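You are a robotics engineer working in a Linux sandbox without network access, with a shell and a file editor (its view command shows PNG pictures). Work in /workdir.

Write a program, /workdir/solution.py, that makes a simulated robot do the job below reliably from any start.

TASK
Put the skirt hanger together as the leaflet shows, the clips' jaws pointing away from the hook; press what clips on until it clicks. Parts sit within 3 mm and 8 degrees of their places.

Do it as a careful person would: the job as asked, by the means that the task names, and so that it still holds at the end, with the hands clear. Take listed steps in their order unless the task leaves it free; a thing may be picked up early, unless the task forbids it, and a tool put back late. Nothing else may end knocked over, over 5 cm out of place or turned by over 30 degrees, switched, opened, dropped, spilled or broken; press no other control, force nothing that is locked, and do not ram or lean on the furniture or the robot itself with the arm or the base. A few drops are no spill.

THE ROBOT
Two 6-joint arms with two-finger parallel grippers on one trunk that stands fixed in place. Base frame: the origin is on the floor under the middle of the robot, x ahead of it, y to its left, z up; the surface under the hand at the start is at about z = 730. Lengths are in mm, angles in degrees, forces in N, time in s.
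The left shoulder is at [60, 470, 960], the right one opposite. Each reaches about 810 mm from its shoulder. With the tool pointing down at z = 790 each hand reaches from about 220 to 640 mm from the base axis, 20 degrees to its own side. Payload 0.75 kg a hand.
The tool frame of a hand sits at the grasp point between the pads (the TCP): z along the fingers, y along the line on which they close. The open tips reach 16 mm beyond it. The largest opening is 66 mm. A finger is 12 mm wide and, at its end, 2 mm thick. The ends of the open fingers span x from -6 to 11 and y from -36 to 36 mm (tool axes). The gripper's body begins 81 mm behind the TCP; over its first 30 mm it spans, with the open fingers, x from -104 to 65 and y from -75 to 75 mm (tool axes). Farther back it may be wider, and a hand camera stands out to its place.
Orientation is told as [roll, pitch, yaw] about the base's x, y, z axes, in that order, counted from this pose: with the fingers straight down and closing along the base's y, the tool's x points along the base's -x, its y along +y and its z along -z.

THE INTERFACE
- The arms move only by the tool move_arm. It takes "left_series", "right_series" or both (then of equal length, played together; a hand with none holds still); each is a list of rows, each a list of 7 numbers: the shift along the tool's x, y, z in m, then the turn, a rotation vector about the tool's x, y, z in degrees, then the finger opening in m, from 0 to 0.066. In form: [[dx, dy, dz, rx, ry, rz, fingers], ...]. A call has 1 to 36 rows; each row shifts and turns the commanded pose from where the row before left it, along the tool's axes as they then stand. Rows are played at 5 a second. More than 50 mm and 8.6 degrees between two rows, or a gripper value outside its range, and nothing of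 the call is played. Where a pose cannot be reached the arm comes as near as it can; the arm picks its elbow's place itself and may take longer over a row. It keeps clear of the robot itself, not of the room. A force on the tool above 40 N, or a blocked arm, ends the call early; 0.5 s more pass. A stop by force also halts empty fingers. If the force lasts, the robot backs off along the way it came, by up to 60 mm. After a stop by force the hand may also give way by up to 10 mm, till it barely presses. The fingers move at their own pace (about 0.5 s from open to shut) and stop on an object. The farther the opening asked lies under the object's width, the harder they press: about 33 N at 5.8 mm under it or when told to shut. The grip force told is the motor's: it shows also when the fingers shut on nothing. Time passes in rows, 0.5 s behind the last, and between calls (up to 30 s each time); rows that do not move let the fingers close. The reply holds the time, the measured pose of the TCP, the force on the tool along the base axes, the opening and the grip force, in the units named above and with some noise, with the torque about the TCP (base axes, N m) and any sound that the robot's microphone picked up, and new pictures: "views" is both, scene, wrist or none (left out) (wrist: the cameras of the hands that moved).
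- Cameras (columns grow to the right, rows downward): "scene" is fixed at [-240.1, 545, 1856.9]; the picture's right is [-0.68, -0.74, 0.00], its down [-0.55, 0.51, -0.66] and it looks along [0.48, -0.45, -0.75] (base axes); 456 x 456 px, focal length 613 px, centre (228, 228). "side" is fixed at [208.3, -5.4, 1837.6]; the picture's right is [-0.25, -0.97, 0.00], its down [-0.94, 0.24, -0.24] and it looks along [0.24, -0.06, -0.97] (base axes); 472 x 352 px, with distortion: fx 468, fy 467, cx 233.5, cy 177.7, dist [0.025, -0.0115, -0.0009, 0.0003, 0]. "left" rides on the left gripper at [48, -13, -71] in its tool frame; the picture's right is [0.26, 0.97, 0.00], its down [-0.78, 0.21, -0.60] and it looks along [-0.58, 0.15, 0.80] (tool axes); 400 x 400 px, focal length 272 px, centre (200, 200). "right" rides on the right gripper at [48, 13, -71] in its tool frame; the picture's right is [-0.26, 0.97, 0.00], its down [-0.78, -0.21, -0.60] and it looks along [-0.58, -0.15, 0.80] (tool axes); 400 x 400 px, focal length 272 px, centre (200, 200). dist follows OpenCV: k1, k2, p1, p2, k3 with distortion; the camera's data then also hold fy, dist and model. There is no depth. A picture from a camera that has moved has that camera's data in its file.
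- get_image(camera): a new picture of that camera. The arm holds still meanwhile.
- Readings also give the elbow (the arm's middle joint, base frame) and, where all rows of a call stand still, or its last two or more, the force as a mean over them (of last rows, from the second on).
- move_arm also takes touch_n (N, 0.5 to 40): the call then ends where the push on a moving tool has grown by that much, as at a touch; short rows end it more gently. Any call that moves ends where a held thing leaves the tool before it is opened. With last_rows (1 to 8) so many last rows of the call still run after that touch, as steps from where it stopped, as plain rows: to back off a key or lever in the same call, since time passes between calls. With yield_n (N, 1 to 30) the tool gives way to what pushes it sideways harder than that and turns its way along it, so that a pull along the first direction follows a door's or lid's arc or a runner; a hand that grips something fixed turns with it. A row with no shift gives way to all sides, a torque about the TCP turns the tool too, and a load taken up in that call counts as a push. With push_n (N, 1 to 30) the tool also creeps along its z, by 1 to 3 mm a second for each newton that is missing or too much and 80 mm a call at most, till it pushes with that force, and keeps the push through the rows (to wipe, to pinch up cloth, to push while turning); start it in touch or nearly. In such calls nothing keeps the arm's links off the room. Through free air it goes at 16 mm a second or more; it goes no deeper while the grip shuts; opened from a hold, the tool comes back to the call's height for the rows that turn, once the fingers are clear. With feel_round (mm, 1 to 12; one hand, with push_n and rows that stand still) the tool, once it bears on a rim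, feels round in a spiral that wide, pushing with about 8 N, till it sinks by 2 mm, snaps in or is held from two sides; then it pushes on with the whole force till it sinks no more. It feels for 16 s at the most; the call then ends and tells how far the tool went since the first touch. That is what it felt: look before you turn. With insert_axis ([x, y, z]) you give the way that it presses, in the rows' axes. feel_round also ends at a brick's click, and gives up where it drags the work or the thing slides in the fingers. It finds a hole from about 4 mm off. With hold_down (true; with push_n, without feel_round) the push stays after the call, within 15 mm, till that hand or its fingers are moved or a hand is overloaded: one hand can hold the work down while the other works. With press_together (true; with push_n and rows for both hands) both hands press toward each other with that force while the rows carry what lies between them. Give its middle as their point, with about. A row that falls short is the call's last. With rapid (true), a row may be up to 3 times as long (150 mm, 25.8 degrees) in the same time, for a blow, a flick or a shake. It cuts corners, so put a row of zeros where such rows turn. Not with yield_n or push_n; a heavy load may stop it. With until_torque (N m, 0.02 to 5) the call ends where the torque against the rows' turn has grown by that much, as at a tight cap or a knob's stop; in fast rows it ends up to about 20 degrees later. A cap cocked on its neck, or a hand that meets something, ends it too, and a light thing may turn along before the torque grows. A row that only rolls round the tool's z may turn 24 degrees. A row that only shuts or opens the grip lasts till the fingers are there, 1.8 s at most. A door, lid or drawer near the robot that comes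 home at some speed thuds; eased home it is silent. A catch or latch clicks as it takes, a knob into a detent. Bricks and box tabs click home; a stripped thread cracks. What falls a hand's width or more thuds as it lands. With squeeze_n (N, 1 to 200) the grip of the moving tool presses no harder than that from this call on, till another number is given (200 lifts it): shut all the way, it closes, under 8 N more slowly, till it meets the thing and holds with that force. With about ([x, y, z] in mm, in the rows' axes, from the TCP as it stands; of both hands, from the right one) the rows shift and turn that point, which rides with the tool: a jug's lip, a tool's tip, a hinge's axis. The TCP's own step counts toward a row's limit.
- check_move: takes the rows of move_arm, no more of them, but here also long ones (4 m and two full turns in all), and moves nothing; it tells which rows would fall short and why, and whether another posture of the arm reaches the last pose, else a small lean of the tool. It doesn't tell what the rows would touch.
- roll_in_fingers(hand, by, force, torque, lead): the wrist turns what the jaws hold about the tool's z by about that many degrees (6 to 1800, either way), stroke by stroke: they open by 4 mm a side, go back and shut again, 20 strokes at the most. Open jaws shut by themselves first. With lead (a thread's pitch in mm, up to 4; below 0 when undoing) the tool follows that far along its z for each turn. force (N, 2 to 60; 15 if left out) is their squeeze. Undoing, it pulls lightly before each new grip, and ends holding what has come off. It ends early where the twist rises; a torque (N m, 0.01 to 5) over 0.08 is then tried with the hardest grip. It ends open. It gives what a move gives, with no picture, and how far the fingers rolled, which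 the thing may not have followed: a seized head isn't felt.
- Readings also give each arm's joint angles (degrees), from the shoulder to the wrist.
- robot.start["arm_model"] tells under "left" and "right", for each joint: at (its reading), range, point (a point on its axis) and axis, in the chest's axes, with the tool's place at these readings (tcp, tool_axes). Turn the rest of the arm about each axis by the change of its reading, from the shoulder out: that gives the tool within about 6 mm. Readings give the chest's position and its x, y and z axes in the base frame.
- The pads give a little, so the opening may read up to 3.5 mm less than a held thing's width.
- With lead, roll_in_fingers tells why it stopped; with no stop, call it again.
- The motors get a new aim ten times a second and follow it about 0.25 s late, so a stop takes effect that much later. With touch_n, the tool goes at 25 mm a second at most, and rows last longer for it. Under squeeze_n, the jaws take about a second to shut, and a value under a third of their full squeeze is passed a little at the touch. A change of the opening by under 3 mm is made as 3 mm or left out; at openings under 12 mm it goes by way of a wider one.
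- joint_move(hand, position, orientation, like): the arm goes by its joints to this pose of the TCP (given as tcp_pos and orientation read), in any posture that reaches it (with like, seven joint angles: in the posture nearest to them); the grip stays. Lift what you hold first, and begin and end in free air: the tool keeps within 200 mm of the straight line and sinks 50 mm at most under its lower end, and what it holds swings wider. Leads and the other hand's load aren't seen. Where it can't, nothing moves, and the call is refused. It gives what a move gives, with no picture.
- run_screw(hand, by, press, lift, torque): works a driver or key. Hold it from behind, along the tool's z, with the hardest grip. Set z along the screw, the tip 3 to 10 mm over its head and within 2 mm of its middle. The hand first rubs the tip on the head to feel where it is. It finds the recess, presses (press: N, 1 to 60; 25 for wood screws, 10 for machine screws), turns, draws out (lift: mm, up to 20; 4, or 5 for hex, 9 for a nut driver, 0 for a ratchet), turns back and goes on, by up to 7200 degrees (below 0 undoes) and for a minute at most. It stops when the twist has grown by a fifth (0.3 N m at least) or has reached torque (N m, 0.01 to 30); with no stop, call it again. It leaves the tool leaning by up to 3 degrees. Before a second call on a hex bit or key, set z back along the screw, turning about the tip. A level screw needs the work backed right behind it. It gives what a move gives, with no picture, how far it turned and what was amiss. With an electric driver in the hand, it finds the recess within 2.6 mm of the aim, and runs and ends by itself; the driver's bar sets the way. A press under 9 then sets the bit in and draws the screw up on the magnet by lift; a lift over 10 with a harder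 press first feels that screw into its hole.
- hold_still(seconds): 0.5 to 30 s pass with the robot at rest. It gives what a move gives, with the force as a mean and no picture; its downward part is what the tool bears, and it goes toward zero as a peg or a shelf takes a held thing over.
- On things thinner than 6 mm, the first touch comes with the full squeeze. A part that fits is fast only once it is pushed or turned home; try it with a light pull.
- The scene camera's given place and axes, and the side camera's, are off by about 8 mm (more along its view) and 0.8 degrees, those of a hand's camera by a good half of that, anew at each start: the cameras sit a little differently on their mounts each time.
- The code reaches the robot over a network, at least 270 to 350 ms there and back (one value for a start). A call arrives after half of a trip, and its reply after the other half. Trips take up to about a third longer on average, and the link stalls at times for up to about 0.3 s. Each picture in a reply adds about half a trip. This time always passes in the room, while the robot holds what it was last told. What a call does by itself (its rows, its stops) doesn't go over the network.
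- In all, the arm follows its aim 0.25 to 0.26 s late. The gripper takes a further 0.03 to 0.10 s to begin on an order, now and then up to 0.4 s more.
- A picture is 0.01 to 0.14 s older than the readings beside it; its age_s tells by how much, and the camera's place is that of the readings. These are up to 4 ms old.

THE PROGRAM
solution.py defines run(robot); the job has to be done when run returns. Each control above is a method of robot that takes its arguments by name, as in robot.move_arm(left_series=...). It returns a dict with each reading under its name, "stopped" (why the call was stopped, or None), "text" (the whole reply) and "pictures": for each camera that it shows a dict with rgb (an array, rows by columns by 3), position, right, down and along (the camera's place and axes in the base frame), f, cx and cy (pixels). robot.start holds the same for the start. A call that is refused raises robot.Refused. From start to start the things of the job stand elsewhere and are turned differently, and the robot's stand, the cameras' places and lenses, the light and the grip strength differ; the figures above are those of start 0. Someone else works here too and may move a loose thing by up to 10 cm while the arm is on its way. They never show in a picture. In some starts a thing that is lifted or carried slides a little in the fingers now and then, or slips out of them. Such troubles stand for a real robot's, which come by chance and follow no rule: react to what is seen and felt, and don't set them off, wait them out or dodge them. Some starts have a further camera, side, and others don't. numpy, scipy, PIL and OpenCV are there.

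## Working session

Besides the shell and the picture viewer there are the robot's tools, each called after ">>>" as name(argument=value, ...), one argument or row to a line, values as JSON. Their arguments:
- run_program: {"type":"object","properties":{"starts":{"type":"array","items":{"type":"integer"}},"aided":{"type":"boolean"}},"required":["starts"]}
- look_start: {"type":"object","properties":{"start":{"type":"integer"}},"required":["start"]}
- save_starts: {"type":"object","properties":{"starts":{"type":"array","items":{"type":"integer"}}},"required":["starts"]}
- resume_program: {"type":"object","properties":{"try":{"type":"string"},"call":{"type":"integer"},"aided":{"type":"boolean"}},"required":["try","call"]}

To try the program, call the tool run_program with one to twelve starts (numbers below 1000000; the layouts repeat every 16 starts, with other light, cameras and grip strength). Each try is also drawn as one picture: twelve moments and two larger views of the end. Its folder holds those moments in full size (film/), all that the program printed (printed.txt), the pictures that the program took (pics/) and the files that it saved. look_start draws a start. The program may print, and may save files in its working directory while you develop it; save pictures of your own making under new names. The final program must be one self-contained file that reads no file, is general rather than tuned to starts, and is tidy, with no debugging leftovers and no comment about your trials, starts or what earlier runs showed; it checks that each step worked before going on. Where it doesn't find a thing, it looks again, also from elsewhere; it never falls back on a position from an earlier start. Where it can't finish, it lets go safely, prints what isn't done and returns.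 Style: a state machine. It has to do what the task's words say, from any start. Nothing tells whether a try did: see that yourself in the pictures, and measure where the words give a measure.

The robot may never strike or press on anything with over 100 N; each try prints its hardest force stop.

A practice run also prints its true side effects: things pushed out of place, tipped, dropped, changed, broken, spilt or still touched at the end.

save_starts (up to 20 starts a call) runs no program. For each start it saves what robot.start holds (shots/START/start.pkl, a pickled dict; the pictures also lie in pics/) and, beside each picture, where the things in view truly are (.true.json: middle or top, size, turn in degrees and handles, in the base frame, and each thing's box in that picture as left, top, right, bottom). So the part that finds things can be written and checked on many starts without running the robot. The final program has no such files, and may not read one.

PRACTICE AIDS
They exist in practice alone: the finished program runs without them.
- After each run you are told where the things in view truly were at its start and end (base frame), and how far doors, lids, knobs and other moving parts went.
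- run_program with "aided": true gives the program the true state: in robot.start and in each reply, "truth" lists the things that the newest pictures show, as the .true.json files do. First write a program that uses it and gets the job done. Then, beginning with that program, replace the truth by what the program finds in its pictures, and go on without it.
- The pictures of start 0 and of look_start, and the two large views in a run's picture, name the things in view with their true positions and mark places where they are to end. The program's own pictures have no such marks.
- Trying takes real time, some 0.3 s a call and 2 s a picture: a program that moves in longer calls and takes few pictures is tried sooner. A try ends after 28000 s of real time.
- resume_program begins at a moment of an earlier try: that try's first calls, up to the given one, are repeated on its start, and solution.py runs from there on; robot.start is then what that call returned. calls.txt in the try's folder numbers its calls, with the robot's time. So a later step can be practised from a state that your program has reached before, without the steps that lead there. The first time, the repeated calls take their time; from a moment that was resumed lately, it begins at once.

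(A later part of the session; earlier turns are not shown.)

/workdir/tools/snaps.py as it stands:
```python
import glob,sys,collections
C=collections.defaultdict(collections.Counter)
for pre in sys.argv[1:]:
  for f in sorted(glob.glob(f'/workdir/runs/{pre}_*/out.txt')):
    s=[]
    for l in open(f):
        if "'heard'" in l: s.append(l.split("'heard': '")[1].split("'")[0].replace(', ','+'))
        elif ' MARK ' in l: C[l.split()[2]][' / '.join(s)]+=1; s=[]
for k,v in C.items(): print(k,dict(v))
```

>>> run_program(
  starts=[358,359,360,361,362,363,364,365,366,367,368,369],
)

```text
start 358: the program ran to its end; ended at 1081 s after 437 calls; force stops 0; side effects: none; picture: runs/063_start358/film.png
truly, at the start (base frame, mm): hanger frame middle [353.0, -116.0, 741.0], turned -81.0 degrees; clip bar middle [400.0, 130.0, 748.0], turned 0.0 degrees; clip bar middle [400.0, 173.0, 748.0], turned 0.0 degrees; clip bar middle [400.0, 216.0, 748.0], turned 0.0 degrees; side strip middle [400.0, 260.0, 747.0], turned -90.0 degrees; side strip middle [400.0, 306.0, 747.0], turned -90.0 degrees; skirt clip middle [285.0, -371.0, 745.0], turned -86.0 degrees; skirt clip middle [285.0, -444.0, 745.0], turned -95.0 degrees; skirt clip middle [285.0, -520.0, 745.0], turned -88.0 degrees; skirt clip middle [365.0, -385.0, 745.0], turned 135.0 degrees; skirt clip middle [363.0, -444.0, 745.0], turned -95.0 degrees; skirt clip middle [363.0, -520.0, 745.0], turned -88.0 degrees; hanger hook middle [484.0, -390.0, 746.0], turned -90.0 degrees; head plate middle [422.0, -505.0, 739.0], turned -90.0 degrees; size marker middle [473.0, -505.0, 743.0], turned -90.0 degrees; corner cap middle [525.0, -475.0, 742.0], turned 0.0 degrees
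truly, at the end (base frame, mm): hanger frame middle [374.0, -104.0, 741.0], turned -82.0 degrees; clip bar middle [409.0, -100.0, 743.0], turned -82.0 degrees; clip bar middle [349.0, -108.0, 743.0], turned -82.0 degrees; clip bar middle [290.0, -117.0, 743.0], turned -82.0 degrees; side strip middle [368.0, -242.0, 749.0], turned -82.0 degrees; side strip middle [331.0, 26.0, 749.0], turned -82.0 degrees; skirt clip middle [389.0, -27.0, 743.0], turned -81.0 degrees; skirt clip middle [291.0, -192.0, 743.0], turned -82.0 degrees; skirt clip middle [270.0, -43.0, 743.0], turned -81.0 degrees; skirt clip middle [350.0, -183.0, 743.0], turned -82.0 degrees; skirt clip middle [409.0, -175.0, 743.0], turned -82.0 degrees; skirt clip middle [329.0, -35.0, 743.0], turned -81.0 degrees; hanger hook middle [502.0, -86.0, 742.0], turned -82.0 degrees; head plate middle [458.0, -93.0, 751.0], turned 99.0 degrees; size marker middle [486.0, -88.0, 744.0], turned -80.0 degrees; corner cap middle [440.0, 41.0, 745.0], turned -143.0 degrees
The hanger is assembled.

start 359: the program ran to its end; ended at 1148 s after 453 calls; force stops 0; side effects: none; picture: runs/063_start359/film.png
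truly, at the start (base frame, mm): hanger frame middle [511.0, -78.0, 741.0], turned 97.0 degrees; clip bar middle [450.0, 180.0, 748.0], turned 0.0 degrees; clip bar middle [450.0, 223.0, 748.0], turned 0.0 degrees; clip bar middle [450.0, 266.0, 748.0], turned 0.0 degrees; side strip middle [450.0, 310.0, 747.0], turned -90.0 degrees; side strip middle [450.0, 356.0, 747.0], turned -90.0 degrees; skirt clip middle [335.0, -321.0, 745.0], turned -86.0 degrees; skirt clip middle [335.0, -394.0, 745.0], turned -95.0 degrees; skirt clip middle [335.0, -470.0, 745.0], turned -88.0 degrees; skirt clip middle [411.0, -322.0, 745.0], turned 108.0 degrees; skirt clip middle [411.0, -412.0, 745.0], turned -83.0 degrees; skirt clip middle [413.0, -470.0, 745.0], turned -88.0 degrees; hanger hook middle [534.0, -340.0, 746.0], turned -90.0 degrees; head plate middle [472.0, -455.0, 739.0], turned -90.0 degrees; size marker middle [523.0, -455.0, 743.0], turned -90.0 degrees; corner cap middle [637.0, -506.0, 737.0], turned 12.0 degrees
truly, at the end (base frame, mm): hanger frame middle [381.0, -90.0, 741.0], turned -91.0 degrees; clip bar middle [416.0, -91.0, 743.0], turned -91.0 degrees; clip bar middle [356.0, -90.0, 743.0], turned -91.0 degrees; clip bar middle [296.0, -89.0, 743.0], turned -91.0 degrees; side strip middle [354.0, -224.0, 749.0], turned -91.0 degrees; side strip middle [358.0, 46.0, 749.0], turned -91.0 degrees; skirt clip middle [407.0, -15.0, 743.0], turned -90.0 degrees; skirt clip middle [285.0, -163.0, 743.0], turned -91.0 degrees; skirt clip middle [345.0, -164.0, 743.0], turned -92.0 degrees; skirt clip middle [405.0, -165.0, 743.0], turned -91.0 degrees; skirt clip middle [347.0, -14.0, 743.0], turned -91.0 degrees; skirt clip middle [287.0, -13.0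, 743.0], turned -91.0 degrees; hanger hook middle [511.0, -91.0, 742.0], turned -90.0 degrees; head plate middle [466.0, -91.0, 751.0], turned 90.0 degrees; size marker middle [494.0, -91.0, 744.0], turned 90.0 degrees; corner cap middle [464.0, -226.0, 745.0], turned -99.0 degrees
The hanger is assembled.

start 360: the program ran to its end; ended at 1336 s after 559 calls; force stops 0; side effects: none; picture: runs/063_start360/film.png
truly, at the start (base frame, mm): hanger frame middle [399.0, -151.0, 741.0], turned 169.0 degrees; clip bar middle [400.0, 80.0, 748.0], turned 0.0 degrees; clip bar middle [400.0, 123.0, 748.0], turned 0.0 degrees; clip bar middle [400.0, 166.0, 748.0], turned 0.0 degrees; side strip middle [400.0, 210.0, 747.0], turned -90.0 degrees; side strip middle [400.0, 256.0, 747.0], turned -90.0 degrees; skirt clip middle [285.0, -421.0, 745.0], turned -86.0 degrees; skirt clip middle [285.0, -494.0, 745.0], turned -95.0 degrees; skirt clip middle [285.0, -570.0, 745.0], turned -88.0 degrees; skirt clip middle [359.0, -435.0, 745.0], turned 12.0 degrees; skirt clip middle [363.0, -494.0, 745.0], turned -95.0 degrees; skirt clip middle [363.0, -570.0, 745.0], turned -88.0 degrees; hanger hook middle [484.0, -440.0, 746.0], turned -90.0 degrees; head plate middle [422.0, -555.0, 739.0], turned -90.0 degrees; size marker middle [473.0, -555.0, 743.0], turned -90.0 degrees; corner cap middle [525.0, -525.0, 742.0], turned 0.0 degrees
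truly, at the end (base frame, mm): hanger frame middle [377.0, -112.0, 741.0], turned -93.0 degrees; clip bar middle [413.0, -114.0, 743.0], turned -93.0 degrees; clip bar middle [353.0, -110.0, 743.0], turned -93.0 degrees; clip bar middle [293.0, -107.0, 743.0], turned -93.0 degrees; side strip middle [345.0, -245.0, 749.0], turned -93.0 degrees; side strip middle [361.0, 24.0, 749.0], turned -93.0 degrees; skirt clip middle [399.0, -188.0, 743.0], turned -93.0 degrees; skirt clip middle [347.0, -35.0, 743.0], turned -93.0 degrees; skirt clip middle [279.0, -181.0, 743.0], turned -93.0 degrees; skirt clip middle [407.0, -39.0, 743.0], turned -93.0 degrees; skirt clip middle [287.0, -32.0, 743.0], turned -94.0 degrees; skirt clip middle [339.0, -185.0, 743.0], turned -93.0 degrees; hanger hook middle [507.0, -119.0, 742.0], turned -93.0 degrees; head plate middle [463.0, -117.0, 751.0], turned 87.0 degrees; size marker middle [491.0, -118.0, 744.0], turned -93.0 degrees; corner cap middle [470.0, 18.0, 745.0], turned 117.0 degrees
The bar has slipped out of the fingers.
The bar has slipped out of the fingers.
The hanger is assembled.

start 361: the program ran to its end; ended at 1079 s after 473 calls; force stops 0; side effects: none; picture: runs/063_start361/film.png
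truly, at the start (base frame, mm): hanger frame middle [408.0, -63.0, 741.0], turned -98.0 degrees; clip bar middle [450.0, 180.0, 748.0], turned 0.0 degrees; clip bar middle [450.0, 223.0, 748.0], turned 0.0 degrees; clip bar middle [450.0, 266.0, 748.0], turned 0.0 degrees; side strip middle [450.0, 310.0, 747.0], turned -90.0 degrees; side strip middle [450.0, 356.0, 747.0], turned -90.0 degrees; skirt clip middle [335.0, -321.0, 745.0], turned -86.0 degrees; skirt clip middle [335.0, -394.0, 745.0], turned -95.0 degrees; skirt clip middle [335.0, -470.0, 745.0], turned -88.0 degrees; skirt clip middle [413.0, -321.0, 745.0], turned -86.0 degrees; skirt clip middle [413.0, -394.0, 745.0], turned -95.0 degrees; skirt clip middle [413.0, -470.0, 745.0], turned -88.0 degrees; hanger hook middle [534.0, -340.0, 746.0], turned -90.0 degrees; head plate middle [472.0, -455.0, 739.0], turned -90.0 degrees; size marker middle [523.0, -455.0, 743.0], turned -90.0 degrees; corner cap middle [595.0, -415.0, 742.0], turned 112.0 degrees
truly, at the end (base frame, mm): hanger frame middle [376.0, -87.0, 741.0], turned -89.0 degrees; clip bar middle [412.0, -87.0, 743.0], turned -89.0 degrees; clip bar middle [352.0, -88.0, 743.0], turned -89.0 degrees; clip bar middle [292.0, -89.0, 743.0], turned -89.0 degrees; side strip middle [355.0, -223.0, 749.0], turned -89.0 degrees; side strip middle [349.0, 47.0, 749.0], turned -89.0 degrees; skirt clip middle [400.0, -12.0, 743.0], turned -89.0 degrees; skirt clip middle [403.0, -162.0, 743.0], turned -89.0 degrees; skirt clip middle [343.0, -163.0, 743.0], turned -89.0 degrees; skirt clip middle [280.0, -14.0, 743.0], turned -89.0 degrees; skirt clip middle [340.0, -13.0, 743.0], turned -88.0 degrees; skirt clip middle [283.0, -164.0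, 743.0], turned -89.0 degrees; hanger hook middle [506.0, -84.0, 742.0], turned -88.0 degrees; head plate middle [462.0, -86.0, 751.0], turned 90.0 degrees; size marker middle [490.0, -85.0, 744.0], turned -90.0 degrees; corner cap middle [465.0, -221.0, 745.0], turned 143.0 degrees
The hanger is assembled.

start 362: the program ran to its end; ended at 1393 s after 540 calls; force stops 0; side effects: none; picture: runs/063_start362/film.png
truly, at the start (base frame, mm): hanger frame middle [390.0, -46.0, 741.0], turned -40.0 degrees; clip bar middle [400.0, 180.0, 748.0], turned 0.0 degrees; clip bar middle [400.0, 223.0, 748.0], turned 0.0 degrees; clip bar middle [400.0, 266.0, 748.0], turned 0.0 degrees; side strip middle [400.0, 310.0, 747.0], turned -90.0 degrees; side strip middle [400.0, 356.0, 747.0], turned -90.0 degrees; skirt clip middle [284.0, -324.0, 745.0], turned -86.0 degrees; skirt clip middle [283.0, -397.0, 745.0], turned -95.0 degrees; skirt clip middle [283.0, -474.0, 745.0], turned -88.0 degrees; skirt clip middle [362.0, -325.0, 745.0], turned -86.0 degrees; skirt clip middle [361.0, -398.0, 745.0], turned -95.0 degrees; skirt clip middle [361.0, -474.0, 745.0], turned -88.0 degrees; hanger hook middle [483.0, -345.0, 746.0], turned -90.0 degrees; head plate middle [420.0, -459.0, 739.0], turned -90.0 degrees; size marker middle [471.0, -460.0, 743.0], turned -90.0 degrees; corner cap middle [523.0, -430.0, 742.0], turned 0.0 degrees
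truly, at the end (base frame, mm): hanger frame middle [374.0, -101.0, 741.0], turned -90.0 degrees; clip bar middle [410.0, -101.0, 743.0], turned -90.0 degrees; clip bar middle [350.0, -101.0, 743.0], turned -90.0 degrees; clip bar middle [290.0, -101.0, 743.0], turned 90.0 degrees; side strip middle [350.0, -236.0, 749.0], turned 90.0 degrees; side strip middle [350.0, 34.0, 749.0], turned -90.0 degrees; skirt clip middle [400.0, -176.0, 743.0], turned -90.0 degrees; skirt clip middle [280.0, -26.0, 743.0], turned -90.0 degrees; skirt clip middle [280.0, -176.0, 743.0], turned -90.0 degrees; skirt clip middle [400.0, -27.0, 743.0], turned -90.0 degrees; skirt clip middle [340.0, -27.0, 743.0], turned -89.0 degrees; skirt clip middle [340.0, -176.0, 743.0], turned -90.0 degrees; hanger hook middle [504.0, -102.0, 742.0], turned -91.0 degrees; head plate middle [460.0, -102.0, 751.0], turned -90.0 degrees; size marker middle [488.0, -102.0, 744.0], turned 91.0 degrees; corner cap middle [460.0, 33.0, 745.0], turned 29.0 degrees
The bar has slipped out of the fingers.
The clip has slipped out of the fingers.
The hanger is assembled.

start 363: the program ran to its end; ended at 1219 s after 492 calls; force stops 0; side effects: none; picture: runs/063_start363/film.png
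truly, at the start (base frame, mm): hanger frame middle [437.0, -6.0, 741.0], turned -174.0 degrees; clip bar middle [450.0, 180.0, 748.0], turned 0.0 degrees; clip bar middle [450.0, 223.0, 748.0], turned 0.0 degrees; clip bar middle [450.0, 266.0, 748.0], turned 0.0 degrees; side strip middle [450.0, 310.0, 747.0], turned -90.0 degrees; side strip middle [450.0, 356.0, 747.0], turned -90.0 degrees; skirt clip middle [335.0, -321.0, 745.0], turned -86.0 degrees; skirt clip middle [335.0, -394.0, 745.0], turned -95.0 degrees; skirt clip middle [335.0, -470.0, 745.0], turned -88.0 degrees; skirt clip middle [413.0, -321.0, 745.0], turned -86.0 degrees; skirt clip middle [430.0, -377.0, 745.0], turned 118.0 degrees; skirt clip middle [413.0, -470.0, 745.0], turned -88.0 degrees; hanger hook middle [534.0, -340.0, 746.0], turned -90.0 degrees; head plate middle [472.0, -455.0, 739.0], turned -90.0 degrees; size marker middle [523.0, -455.0, 743.0], turned -90.0 degrees; corner cap middle [575.0, -425.0, 742.0], turned 0.0 degrees
truly, at the end (base frame, mm): hanger frame middle [378.0, -83.0, 741.0], turned -89.0 degrees; clip bar middle [414.0, -82.0, 743.0], turned -89.0 degrees; clip bar middle [354.0, -84.0, 743.0], turned -89.0 degrees; clip bar middle [294.0, -85.0, 743.0], turned -89.0 degrees; side strip middle [357.0, -218.0, 749.0], turned 91.0 degrees; side strip middle [350.0, 52.0, 749.0], turned -89.0 degrees; skirt clip middle [402.0, -7.0, 743.0], turned -88.0 degrees; skirt clip middle [345.0, -159.0, 743.0], turned -89.0 degrees; skirt clip middle [286.0, -160.0, 743.0], turned -90.0 degrees; skirt clip middle [405.0, -157.0, 743.0], turned -90.0 degrees; skirt clip middle [342.0, -9.0, 743.0], turned -89.0 degrees; skirt clip middle [282.0, -10.0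, 743.0], turned -89.0 degrees; hanger hook middle [508.0, -80.0, 742.0], turned -89.0 degrees; head plate middle [464.0, -81.0, 751.0], turned -89.0 degrees; size marker middle [492.0, -80.0, 744.0], turned -90.0 degrees; corner cap middle [460.0, 54.0, 745.0], turned 92.0 degrees
The hanger is assembled.

start 364: the program ran to its end; ended at 1271 s after 553 calls; force stops 0; side effects: none; picture: runs/063_start364/film.png
truly, at the start (base frame, mm): hanger frame middle [435.0, -35.0, 741.0], turned -147.0 degrees; clip bar middle [450.0, 180.0, 748.0], turned 0.0 degrees; clip bar middle [450.0, 223.0, 748.0], turned 0.0 degrees; clip bar middle [450.0, 266.0, 748.0], turned 0.0 degrees; side strip middle [450.0, 310.0, 747.0], turned -90.0 degrees; side strip middle [450.0, 356.0, 747.0], turned -90.0 degrees; skirt clip middle [335.0, -321.0, 745.0], turned -86.0 degrees; skirt clip middle [335.0, -394.0, 745.0], turned -95.0 degrees; skirt clip middle [335.0, -470.0, 745.0], turned -88.0 degrees; skirt clip middle [414.0, -301.0, 745.0], turned -109.0 degrees; skirt clip middle [438.0, -383.0, 745.0], turned 66.0 degrees; skirt clip middle [413.0, -470.0, 745.0], turned -88.0 degrees; hanger hook middle [534.0, -340.0, 746.0], turned -90.0 degrees; head plate middle [472.0, -455.0, 739.0], turned -90.0 degrees; size marker middle [523.0, -455.0, 743.0], turned -90.0 degrees; corner cap middle [550.0, -412.0, 742.0], turned 99.0 degrees
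truly, at the end (base frame, mm): hanger frame middle [383.0, -89.0, 741.0], turned -90.0 degrees; clip bar middle [418.0, -89.0, 743.0], turned -90.0 degrees; clip bar middle [358.0, -89.0, 743.0], turned -90.0 degrees; clip bar middle [299.0, -89.0, 743.0], turned -90.0 degrees; side strip middle [358.0, -224.0, 749.0], turned -90.0 degrees; side strip middle [359.0, 46.0, 749.0], turned -90.0 degrees; skirt clip middle [409.0, -164.0, 743.0], turned -90.0 degrees; skirt clip middle [349.0, -164.0, 743.0], turned -90.0 degrees; skirt clip middle [289.0, -164.0, 743.0], turned -90.0 degrees; skirt clip middle [409.0, -14.0, 743.0], turned -90.0 degrees; skirt clip middle [349.0, -14.0, 743.0], turned -90.0 degrees; skirt clip middle [289.0, -14.0, 743.0], turned -90.0 degrees; hanger hook middle [513.0, -89.0, 742.0], turned -90.0 degrees; head plate middle [469.0, -89.0, 751.0], turned -91.0 degrees; size marker middle [497.0, -89.0, 744.0], turned 90.0 degrees; corner cap middle [469.0, 46.0, 745.0], turned -171.0 degrees
The hanger is assembled.

start 365: the program ran to its end; ended at 1129 s after 472 calls; force stops 0; side effects: none; picture: runs/063_start365/film.png
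truly, at the start (base frame, mm): hanger frame middle [457.0, -85.0, 741.0], turned -13.0 degrees; clip bar middle [450.0, 180.0, 748.0], turned 0.0 degrees; clip bar middle [450.0, 223.0, 748.0], turned 0.0 degrees; clip bar middle [450.0, 266.0, 748.0], turned 0.0 degrees; side strip middle [450.0, 310.0, 747.0], turned -90.0 degrees; side strip middle [450.0, 356.0, 747.0], turned -90.0 degrees; skirt clip middle [340.0, -318.0, 745.0], turned -89.0 degrees; skirt clip middle [337.0, -391.0, 745.0], turned -98.0 degrees; skirt clip middle [333.0, -467.0, 745.0], turned -91.0 degrees; skirt clip middle [405.0, -336.0, 745.0], turned -144.0 degrees; skirt clip middle [415.0, -395.0, 745.0], turned -98.0 degrees; skirt clip middle [411.0, -471.0, 745.0], turned -91.0 degrees; hanger hook middle [539.0, -346.0, 746.0], turned -93.0 degrees; head plate middle [471.0, -458.0, 739.0], turned -93.0 degrees; size marker middle [522.0, -461.0, 743.0], turned -93.0 degrees; corner cap middle [590.0, -427.0, 742.0], turned -13.0 degrees
truly, at the end (base frame, mm): hanger frame middle [391.0, -91.0, 741.0], turned -88.0 degrees; clip bar middle [426.0, -89.0, 743.0], turned -88.0 degrees; clip bar middle [366.0, -92.0, 743.0], turned -88.0 degrees; clip bar middle [306.0, -94.0, 743.0], turned -88.0 degrees; side strip middle [372.0, -227.0, 749.0], turned -88.0 degrees; side strip middle [361.0, 43.0, 749.0], turned -87.0 degrees; skirt clip middle [413.0, -15.0, 743.0], turned -87.0 degrees; skirt clip middle [419.0, -165.0, 743.0], turned -88.0 degrees; skirt clip middle [360.0, -167.0, 743.0], turned -88.0 degrees; skirt clip middle [293.0, -20.0, 743.0], turned -88.0 degrees; skirt clip middle [353.0, -18.0, 743.0], turned -88.0 degrees; skirt clip middle [300.0,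 -170.0, 743.0], turned -88.0 degrees; hanger hook middle [521.0, -86.0, 742.0], turned -88.0 degrees; head plate middle [476.0, -87.0, 751.0], turned 91.0 degrees; size marker middle [504.0, -86.0, 744.0], turned -87.0 degrees; corner cap middle [482.0, -222.0, 745.0], turned 20.0 degrees
The hanger is assembled.

start 366: the program ran to its end; ended at 1221 s after 506 calls; force stops 0; side effects: none; picture: runs/063_start366/film.png
truly, at the start (base frame, mm): hanger frame middle [412.0, -111.0, 741.0], turned -98.0 degrees; clip bar middle [450.0, 130.0, 748.0], turned 0.0 degrees; clip bar middle [450.0, 173.0, 748.0], turned 0.0 degrees; clip bar middle [450.0, 216.0, 748.0], turned 0.0 degrees; side strip middle [450.0, 260.0, 747.0], turned -90.0 degrees; side strip middle [450.0, 306.0, 747.0], turned -90.0 degrees; skirt clip middle [335.0, -371.0, 745.0], turned -86.0 degrees; skirt clip middle [335.0, -444.0, 745.0], turned -95.0 degrees; skirt clip middle [335.0, -520.0, 745.0], turned -88.0 degrees; skirt clip middle [413.0, -371.0, 745.0], turned -86.0 degrees; skirt clip middle [413.0, -444.0, 745.0], turned -95.0 degrees; skirt clip middle [413.0, -520.0, 745.0], turned -88.0 degrees; hanger hook middle [534.0, -390.0, 746.0], turned -90.0 degrees; head plate middle [472.0, -505.0, 739.0], turned -90.0 degrees; size marker middle [523.0, -505.0, 743.0], turned -90.0 degrees; corner cap middle [579.0, -511.0, 742.0], turned -86.0 degrees
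truly, at the end (base frame, mm): hanger frame middle [378.0, -99.0, 741.0], turned -89.0 degrees; clip bar middle [414.0, -99.0, 743.0], turned -89.0 degrees; clip bar middle [353.0, -99.0, 743.0], turned -89.0 degrees; clip bar middle [294.0, -100.0, 743.0], turned -89.0 degrees; side strip middle [356.0, -235.0, 749.0], turned -89.0 degrees; side strip middle [351.0, 35.0, 749.0], turned -89.0 degrees; skirt clip middle [405.0, -173.0, 743.0], turned -89.0 degrees; skirt clip middle [282.0, -26.0, 743.0], turned -89.0 degrees; skirt clip middle [345.0, -175.0, 743.0], turned -89.0 degrees; skirt clip middle [402.0, -24.0, 743.0], turned -88.0 degrees; skirt clip middle [342.0, -25.0, 743.0], turned -89.0 degrees; skirt clip middle [285.0, -176.0, 743.0], turned -89.0 degrees; hanger hook middle [508.0, -97.0, 742.0], turned -90.0 degrees; head plate middle [464.0, -97.0, 751.0], turned 91.0 degrees; size marker middle [492.0, -97.0, 744.0], turned 91.0 degrees; corner cap middle [461.0, 38.0, 745.0], turned 5.0 degrees
The hanger is assembled.

start 367: the program ran to its end; ended at 1040 s after 438 calls; force stops 0; side effects: none; picture: runs/063_start367/film.png
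truly, at the start (base frame, mm): hanger frame middle [411.0, -73.0, 741.0], turned -91.0 degrees; clip bar middle [450.0, 180.0, 748.0], turned 0.0 degrees; clip bar middle [450.0, 223.0, 748.0], turned 0.0 degrees; clip bar middle [450.0, 266.0, 748.0], turned 0.0 degrees; side strip middle [450.0, 310.0, 747.0], turned -90.0 degrees; side strip middle [450.0, 356.0, 747.0], turned -90.0 degrees; skirt clip middle [335.0, -321.0, 745.0], turned -86.0 degrees; skirt clip middle [335.0, -394.0, 745.0], turned -95.0 degrees; skirt clip middle [335.0, -470.0, 745.0], turned -88.0 degrees; skirt clip middle [413.0, -321.0, 745.0], turned -86.0 degrees; skirt clip middle [413.0, -394.0, 745.0], turned -95.0 degrees; skirt clip middle [413.0, -470.0, 745.0], turned -88.0 degrees; hanger hook middle [534.0, -340.0, 746.0], turned -90.0 degrees; head plate middle [472.0, -455.0, 739.0], turned -90.0 degrees; size marker middle [523.0, -455.0, 743.0], turned -90.0 degrees; corner cap middle [575.0, -425.0, 742.0], turned 0.0 degrees
truly, at the end (base frame, mm): hanger frame middle [372.0, -93.0, 741.0], turned -89.0 degrees; clip bar middle [407.0, -92.0, 743.0], turned -89.0 degrees; clip bar middle [347.0, -93.0, 743.0], turned -89.0 degrees; clip bar middle [288.0, -94.0, 743.0], turned -89.0 degrees; side strip middle [349.0, -228.0, 749.0], turned -89.0 degrees; side strip middle [345.0, 42.0, 749.0], turned -89.0 degrees; skirt clip middle [396.0, -17.0, 743.0], turned -90.0 degrees; skirt clip middle [398.0, -168.0, 743.0], turned -89.0 degrees; skirt clip middle [338.0, -168.0, 743.0], turned -90.0 degrees; skirt clip middle [278.0, -169.0, 743.0], turned -89.0 degrees; skirt clip middle [336.0, -19.0, 743.0], turned -89.0 degrees; skirt clip middle [276.0, -19.0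, 743.0], turned -90.0 degrees; hanger hook middle [502.0, -91.0, 742.0], turned -90.0 degrees; head plate middle [457.0, -92.0, 751.0], turned -89.0 degrees; size marker middle [485.0, -91.0, 744.0], turned 92.0 degrees; corner cap middle [455.0, 43.0, 745.0], turned 31.0 degrees
The hanger is assembled.

start 368: the program ran to its end; ended at 1132 s after 503 calls; force stops 0; side effects: none; picture: runs/063_start368/film.png
truly, at the start (base frame, mm): hanger frame middle [410.0, -50.0, 741.0], turned -90.0 degrees; clip bar middle [450.0, 180.0, 748.0], turned 0.0 degrees; clip bar middle [450.0, 223.0, 748.0], turned 0.0 degrees; clip bar middle [450.0, 266.0, 748.0], turned 0.0 degrees; side strip middle [450.0, 310.0, 747.0], turned -90.0 degrees; side strip middle [450.0, 356.0, 747.0], turned -90.0 degrees; skirt clip middle [335.0, -321.0, 745.0], turned -86.0 degrees; skirt clip middle [335.0, -394.0, 745.0], turned -95.0 degrees; skirt clip middle [335.0, -470.0, 745.0], turned -88.0 degrees; skirt clip middle [413.0, -321.0, 745.0], turned -86.0 degrees; skirt clip middle [413.0, -394.0, 745.0], turned -95.0 degrees; skirt clip middle [413.0, -470.0, 745.0], turned -88.0 degrees; hanger hook middle [534.0, -340.0, 746.0], turned -90.0 degrees; head plate middle [472.0, -455.0, 739.0], turned -90.0 degrees; size marker middle [523.0, -455.0, 743.0], turned -90.0 degrees; corner cap middle [575.0, -425.0, 742.0], turned 0.0 degrees
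truly, at the end (base frame, mm): hanger frame middle [390.0, -95.0, 741.0], turned -89.0 degrees; clip bar middle [425.0, -94.0, 743.0], turned -89.0 degrees; clip bar middle [365.0, -95.0, 743.0], turned -89.0 degrees; clip bar middle [306.0, -96.0, 743.0], turned -89.0 degrees; side strip middle [368.0, -230.0, 749.0], turned 91.0 degrees; side strip middle [363.0, 40.0, 749.0], turned -89.0 degrees; skirt clip middle [417.0, -169.0, 743.0], turned -89.0 degrees; skirt clip middle [294.0, -21.0, 743.0], turned -89.0 degrees; skirt clip middle [297.0, -171.0, 743.0], turned -90.0 degrees; skirt clip middle [414.0, -19.0, 743.0], turned -89.0 degrees; skirt clip middle [354.0, -20.0, 743.0], turned -89.0 degrees; skirt clip middle [357.0, -170.0, 743.0], turned -89.0 degrees; hanger hook middle [520.0, -93.0, 742.0], turned -89.0 degrees; head plate middle [475.0, -93.0, 751.0], turned -89.0 degrees; size marker middle [503.0, -93.0, 744.0], turned -89.0 degrees; corner cap middle [473.0, 42.0, 745.0], turned 32.0 degrees
The hanger is assembled.

start 369: the program ran to its end; ended at 1268 s after 550 calls; force stops 0; side effects: none; picture: runs/063_start369/film.png
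truly, at the start (base frame, mm): hanger frame middle [434.0, -60.0, 741.0], turned -20.0 degrees; clip bar middle [450.0, 180.0, 748.0], turned 0.0 degrees; clip bar middle [450.0, 223.0, 748.0], turned 0.0 degrees; clip bar middle [450.0, 266.0, 748.0], turned 0.0 degrees; side strip middle [450.0, 310.0, 747.0], turned -90.0 degrees; side strip middle [450.0, 356.0, 747.0], turned -90.0 degrees; skirt clip middle [334.0, -331.0, 745.0], turned -82.0 degrees; skirt clip middle [339.0, -404.0, 745.0], turned -91.0 degrees; skirt clip middle [344.0, -480.0, 745.0], turned -84.0 degrees; skirt clip middle [412.0, -325.0, 745.0], turned -82.0 degrees; skirt clip middle [405.0, -414.0, 745.0], turned -96.0 degrees; skirt clip middle [422.0, -475.0, 745.0], turned -84.0 degrees; hanger hook middle [534.0, -336.0, 746.0], turned -86.0 degrees; head plate middle [480.0, -455.0, 739.0], turned -86.0 degrees; size marker middle [531.0, -452.0, 743.0], turned -86.0 degrees; corner cap middle [580.0, -419.0, 742.0], turned 4.0 degrees
truly, at the end (base frame, mm): hanger frame middle [374.0, -89.0, 741.0], turned -89.0 degrees; clip bar middle [410.0, -88.0, 743.0], turned -89.0 degrees; clip bar middle [350.0, -90.0, 743.0], turned -89.0 degrees; clip bar middle [290.0, -90.0, 743.0], turned -89.0 degrees; side strip middle [353.0, -224.0, 749.0], turned -89.0 degrees; side strip middle [347.0, 46.0, 749.0], turned -88.0 degrees; skirt clip middle [341.0, -164.0, 743.0], turned -90.0 degrees; skirt clip middle [401.0, -163.0, 743.0], turned -89.0 degrees; skirt clip middle [281.0, -165.0, 743.0], turned -89.0 degrees; skirt clip middle [398.0, -13.0, 743.0], turned -89.0 degrees; skirt clip middle [278.0, -16.0, 743.0], turned -89.0 degrees; skirt clip middle [338.0, -14.0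, 743.0], turned -89.0 degrees; hanger hook middle [504.0, -85.0, 742.0], turned -88.0 degrees; head plate middle [460.0, -87.0, 751.0], turned 91.0 degrees; size marker middle [488.0, -86.0, 744.0], turned -89.0 degrees; corner cap middle [457.0, 48.0, 745.0], turned 35.0 degrees
The hanger is assembled.
```

```bash
cd /workdir && python3 tools/sum.py 063 | cut -c1-260; python3 tools/snaps.py 063 | tr '\n' ';'; echo
```

```text
063_start358 re:52 1:42[t2] 2:38 3:43[t1] 4:33 5:20 6:18 7:19 8:18 9:16 10:25 11:19 12:18 13:19 14:18 15:20 16:18 ||  #437 END 16 t= 1080.4 cpu 45
063_start359 re:62 1:32 2:34 3:18 4:38[t1] 5:23 6:21 7:20 8:20 9:19 10:18 11:29[s] 12:20 13:20 14:36[t1] 15:20 16:22 ||  #453 END 16 t= 1147.8 cpu 63
063_start360 re:65 1:37 2:98[STOP@126 SETBA@127 DROPP@128 s STOP@143 SETBA@144 DROPP@145 s t3] 3:79[t5] 4:36 5:23 6:19 7:18 8:18 9:20 10:19 11:17 12:21 13:23 14:24 15:23 16:18 ||  #559 END 16 t= 1335.5 cpu 63
063_start361 re:57 1:35 2:35 3:29[t1] 4:43 5:23 6:20 7:20 8:27[t1] 9:19 10:19 11:19 12:17 13:24 14:38[t3] 15:20 16:27 ||  #473 END 16 t= 1078.5 cpu 46
063_start362 re:65 1:35 2:38 3:52[STOP@146 SETBA@147 DROPP@148 s] 4:36 5:24 6:26[STOP@263 SETBA@264 DROPP@265 ph] 7:19 8:18 9:21 10:22 11:33 12:18 13:24 14:40[t2] 15:28[t1] 16:40[RESCU@501] ||  #540 END 16 t= 1392.9 cpu 66
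063_start363 re:86[ff] 1:36 2:34 3:24[t1] 4:37 5:18 6:20 7:19 8:17 9:16 10:22 11:17 12:17 13:42[t3] 14:22 15:42[t2] 16:22 ||  #492 END 16 t= 1219.3 cpu 57
063_start364 re:63 1:47[t1] 2:32 3:25 4:53[t2] 5:20 6:20 7:18 8:25[t1] 9:18 10:34 11:16 12:23 13:30[t1] 14:57[t4] 15:46[t3] 16:25[s] ||  #553 END 16 t= 1270.8 cpu 66
063_start365 re:60 1:40 2:34 3:18 4:47[t1] 5:22 6:24 7:18 8:21 9:22 10:17 11:18 12:28[t1] 13:25 14:28[t1] 15:20 16:29[t1] ||  #472 END 16 t= 1129.0 cpu 49
063_start366 re:64 1:32 2:35 3:33 4:42[t1] 5:29[t1] 6:24 7:45[t4] 8:30 9:17 10:21 11:21 12:17 13:29[ff] 14:19 15:20 16:27[t1] ||  #506 END 16 t= 1220.3 cpu 63
063_start367 re:57 1:32 2:36 3:18 4:36 5:23 6:19 7:18 8:18 9:20 10:21 11:18 12:17 13:29 14:37[t2] 15:17 16:21 ||  #438 END 16 t= 1039.9 cpu 48
063_start368 re:59 1:47 2:46[t1] 3:32 4:49[t1] 5:23 6:20 7:17 8:17 9:17 10:33 11:22 12:20 13:20 14:26[t1] 15:32[t1] 16:22 ||  #503 END 16 t= 1131.5 cpu 47
063_start369 re:64 1:39 2:34 3:46 4:34 5:26 6:24 7:23 8:27[t1] 9:17 10:21 11:23 12:19 13:38[t2] 14:32[t1] 15:42[t2] 16:40[t3] ||  #550 END 16 t= 1267.4 cpu 52
ready {'': 12};1 {'': 12};2 {'': 12};3 {'': 12};4 {'snap': 12};5 {'snap': 12};6 {'snap': 12};7 {'snap': 12};8 {'snap': 12};9 {'snap': 12};10 {'snap': 12};11 {'snap': 12};12 {'': 12};13 {'snap+snap': 12};14 {'snap': 12};15 {'snap': 12};16 {'snap': 12};
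```

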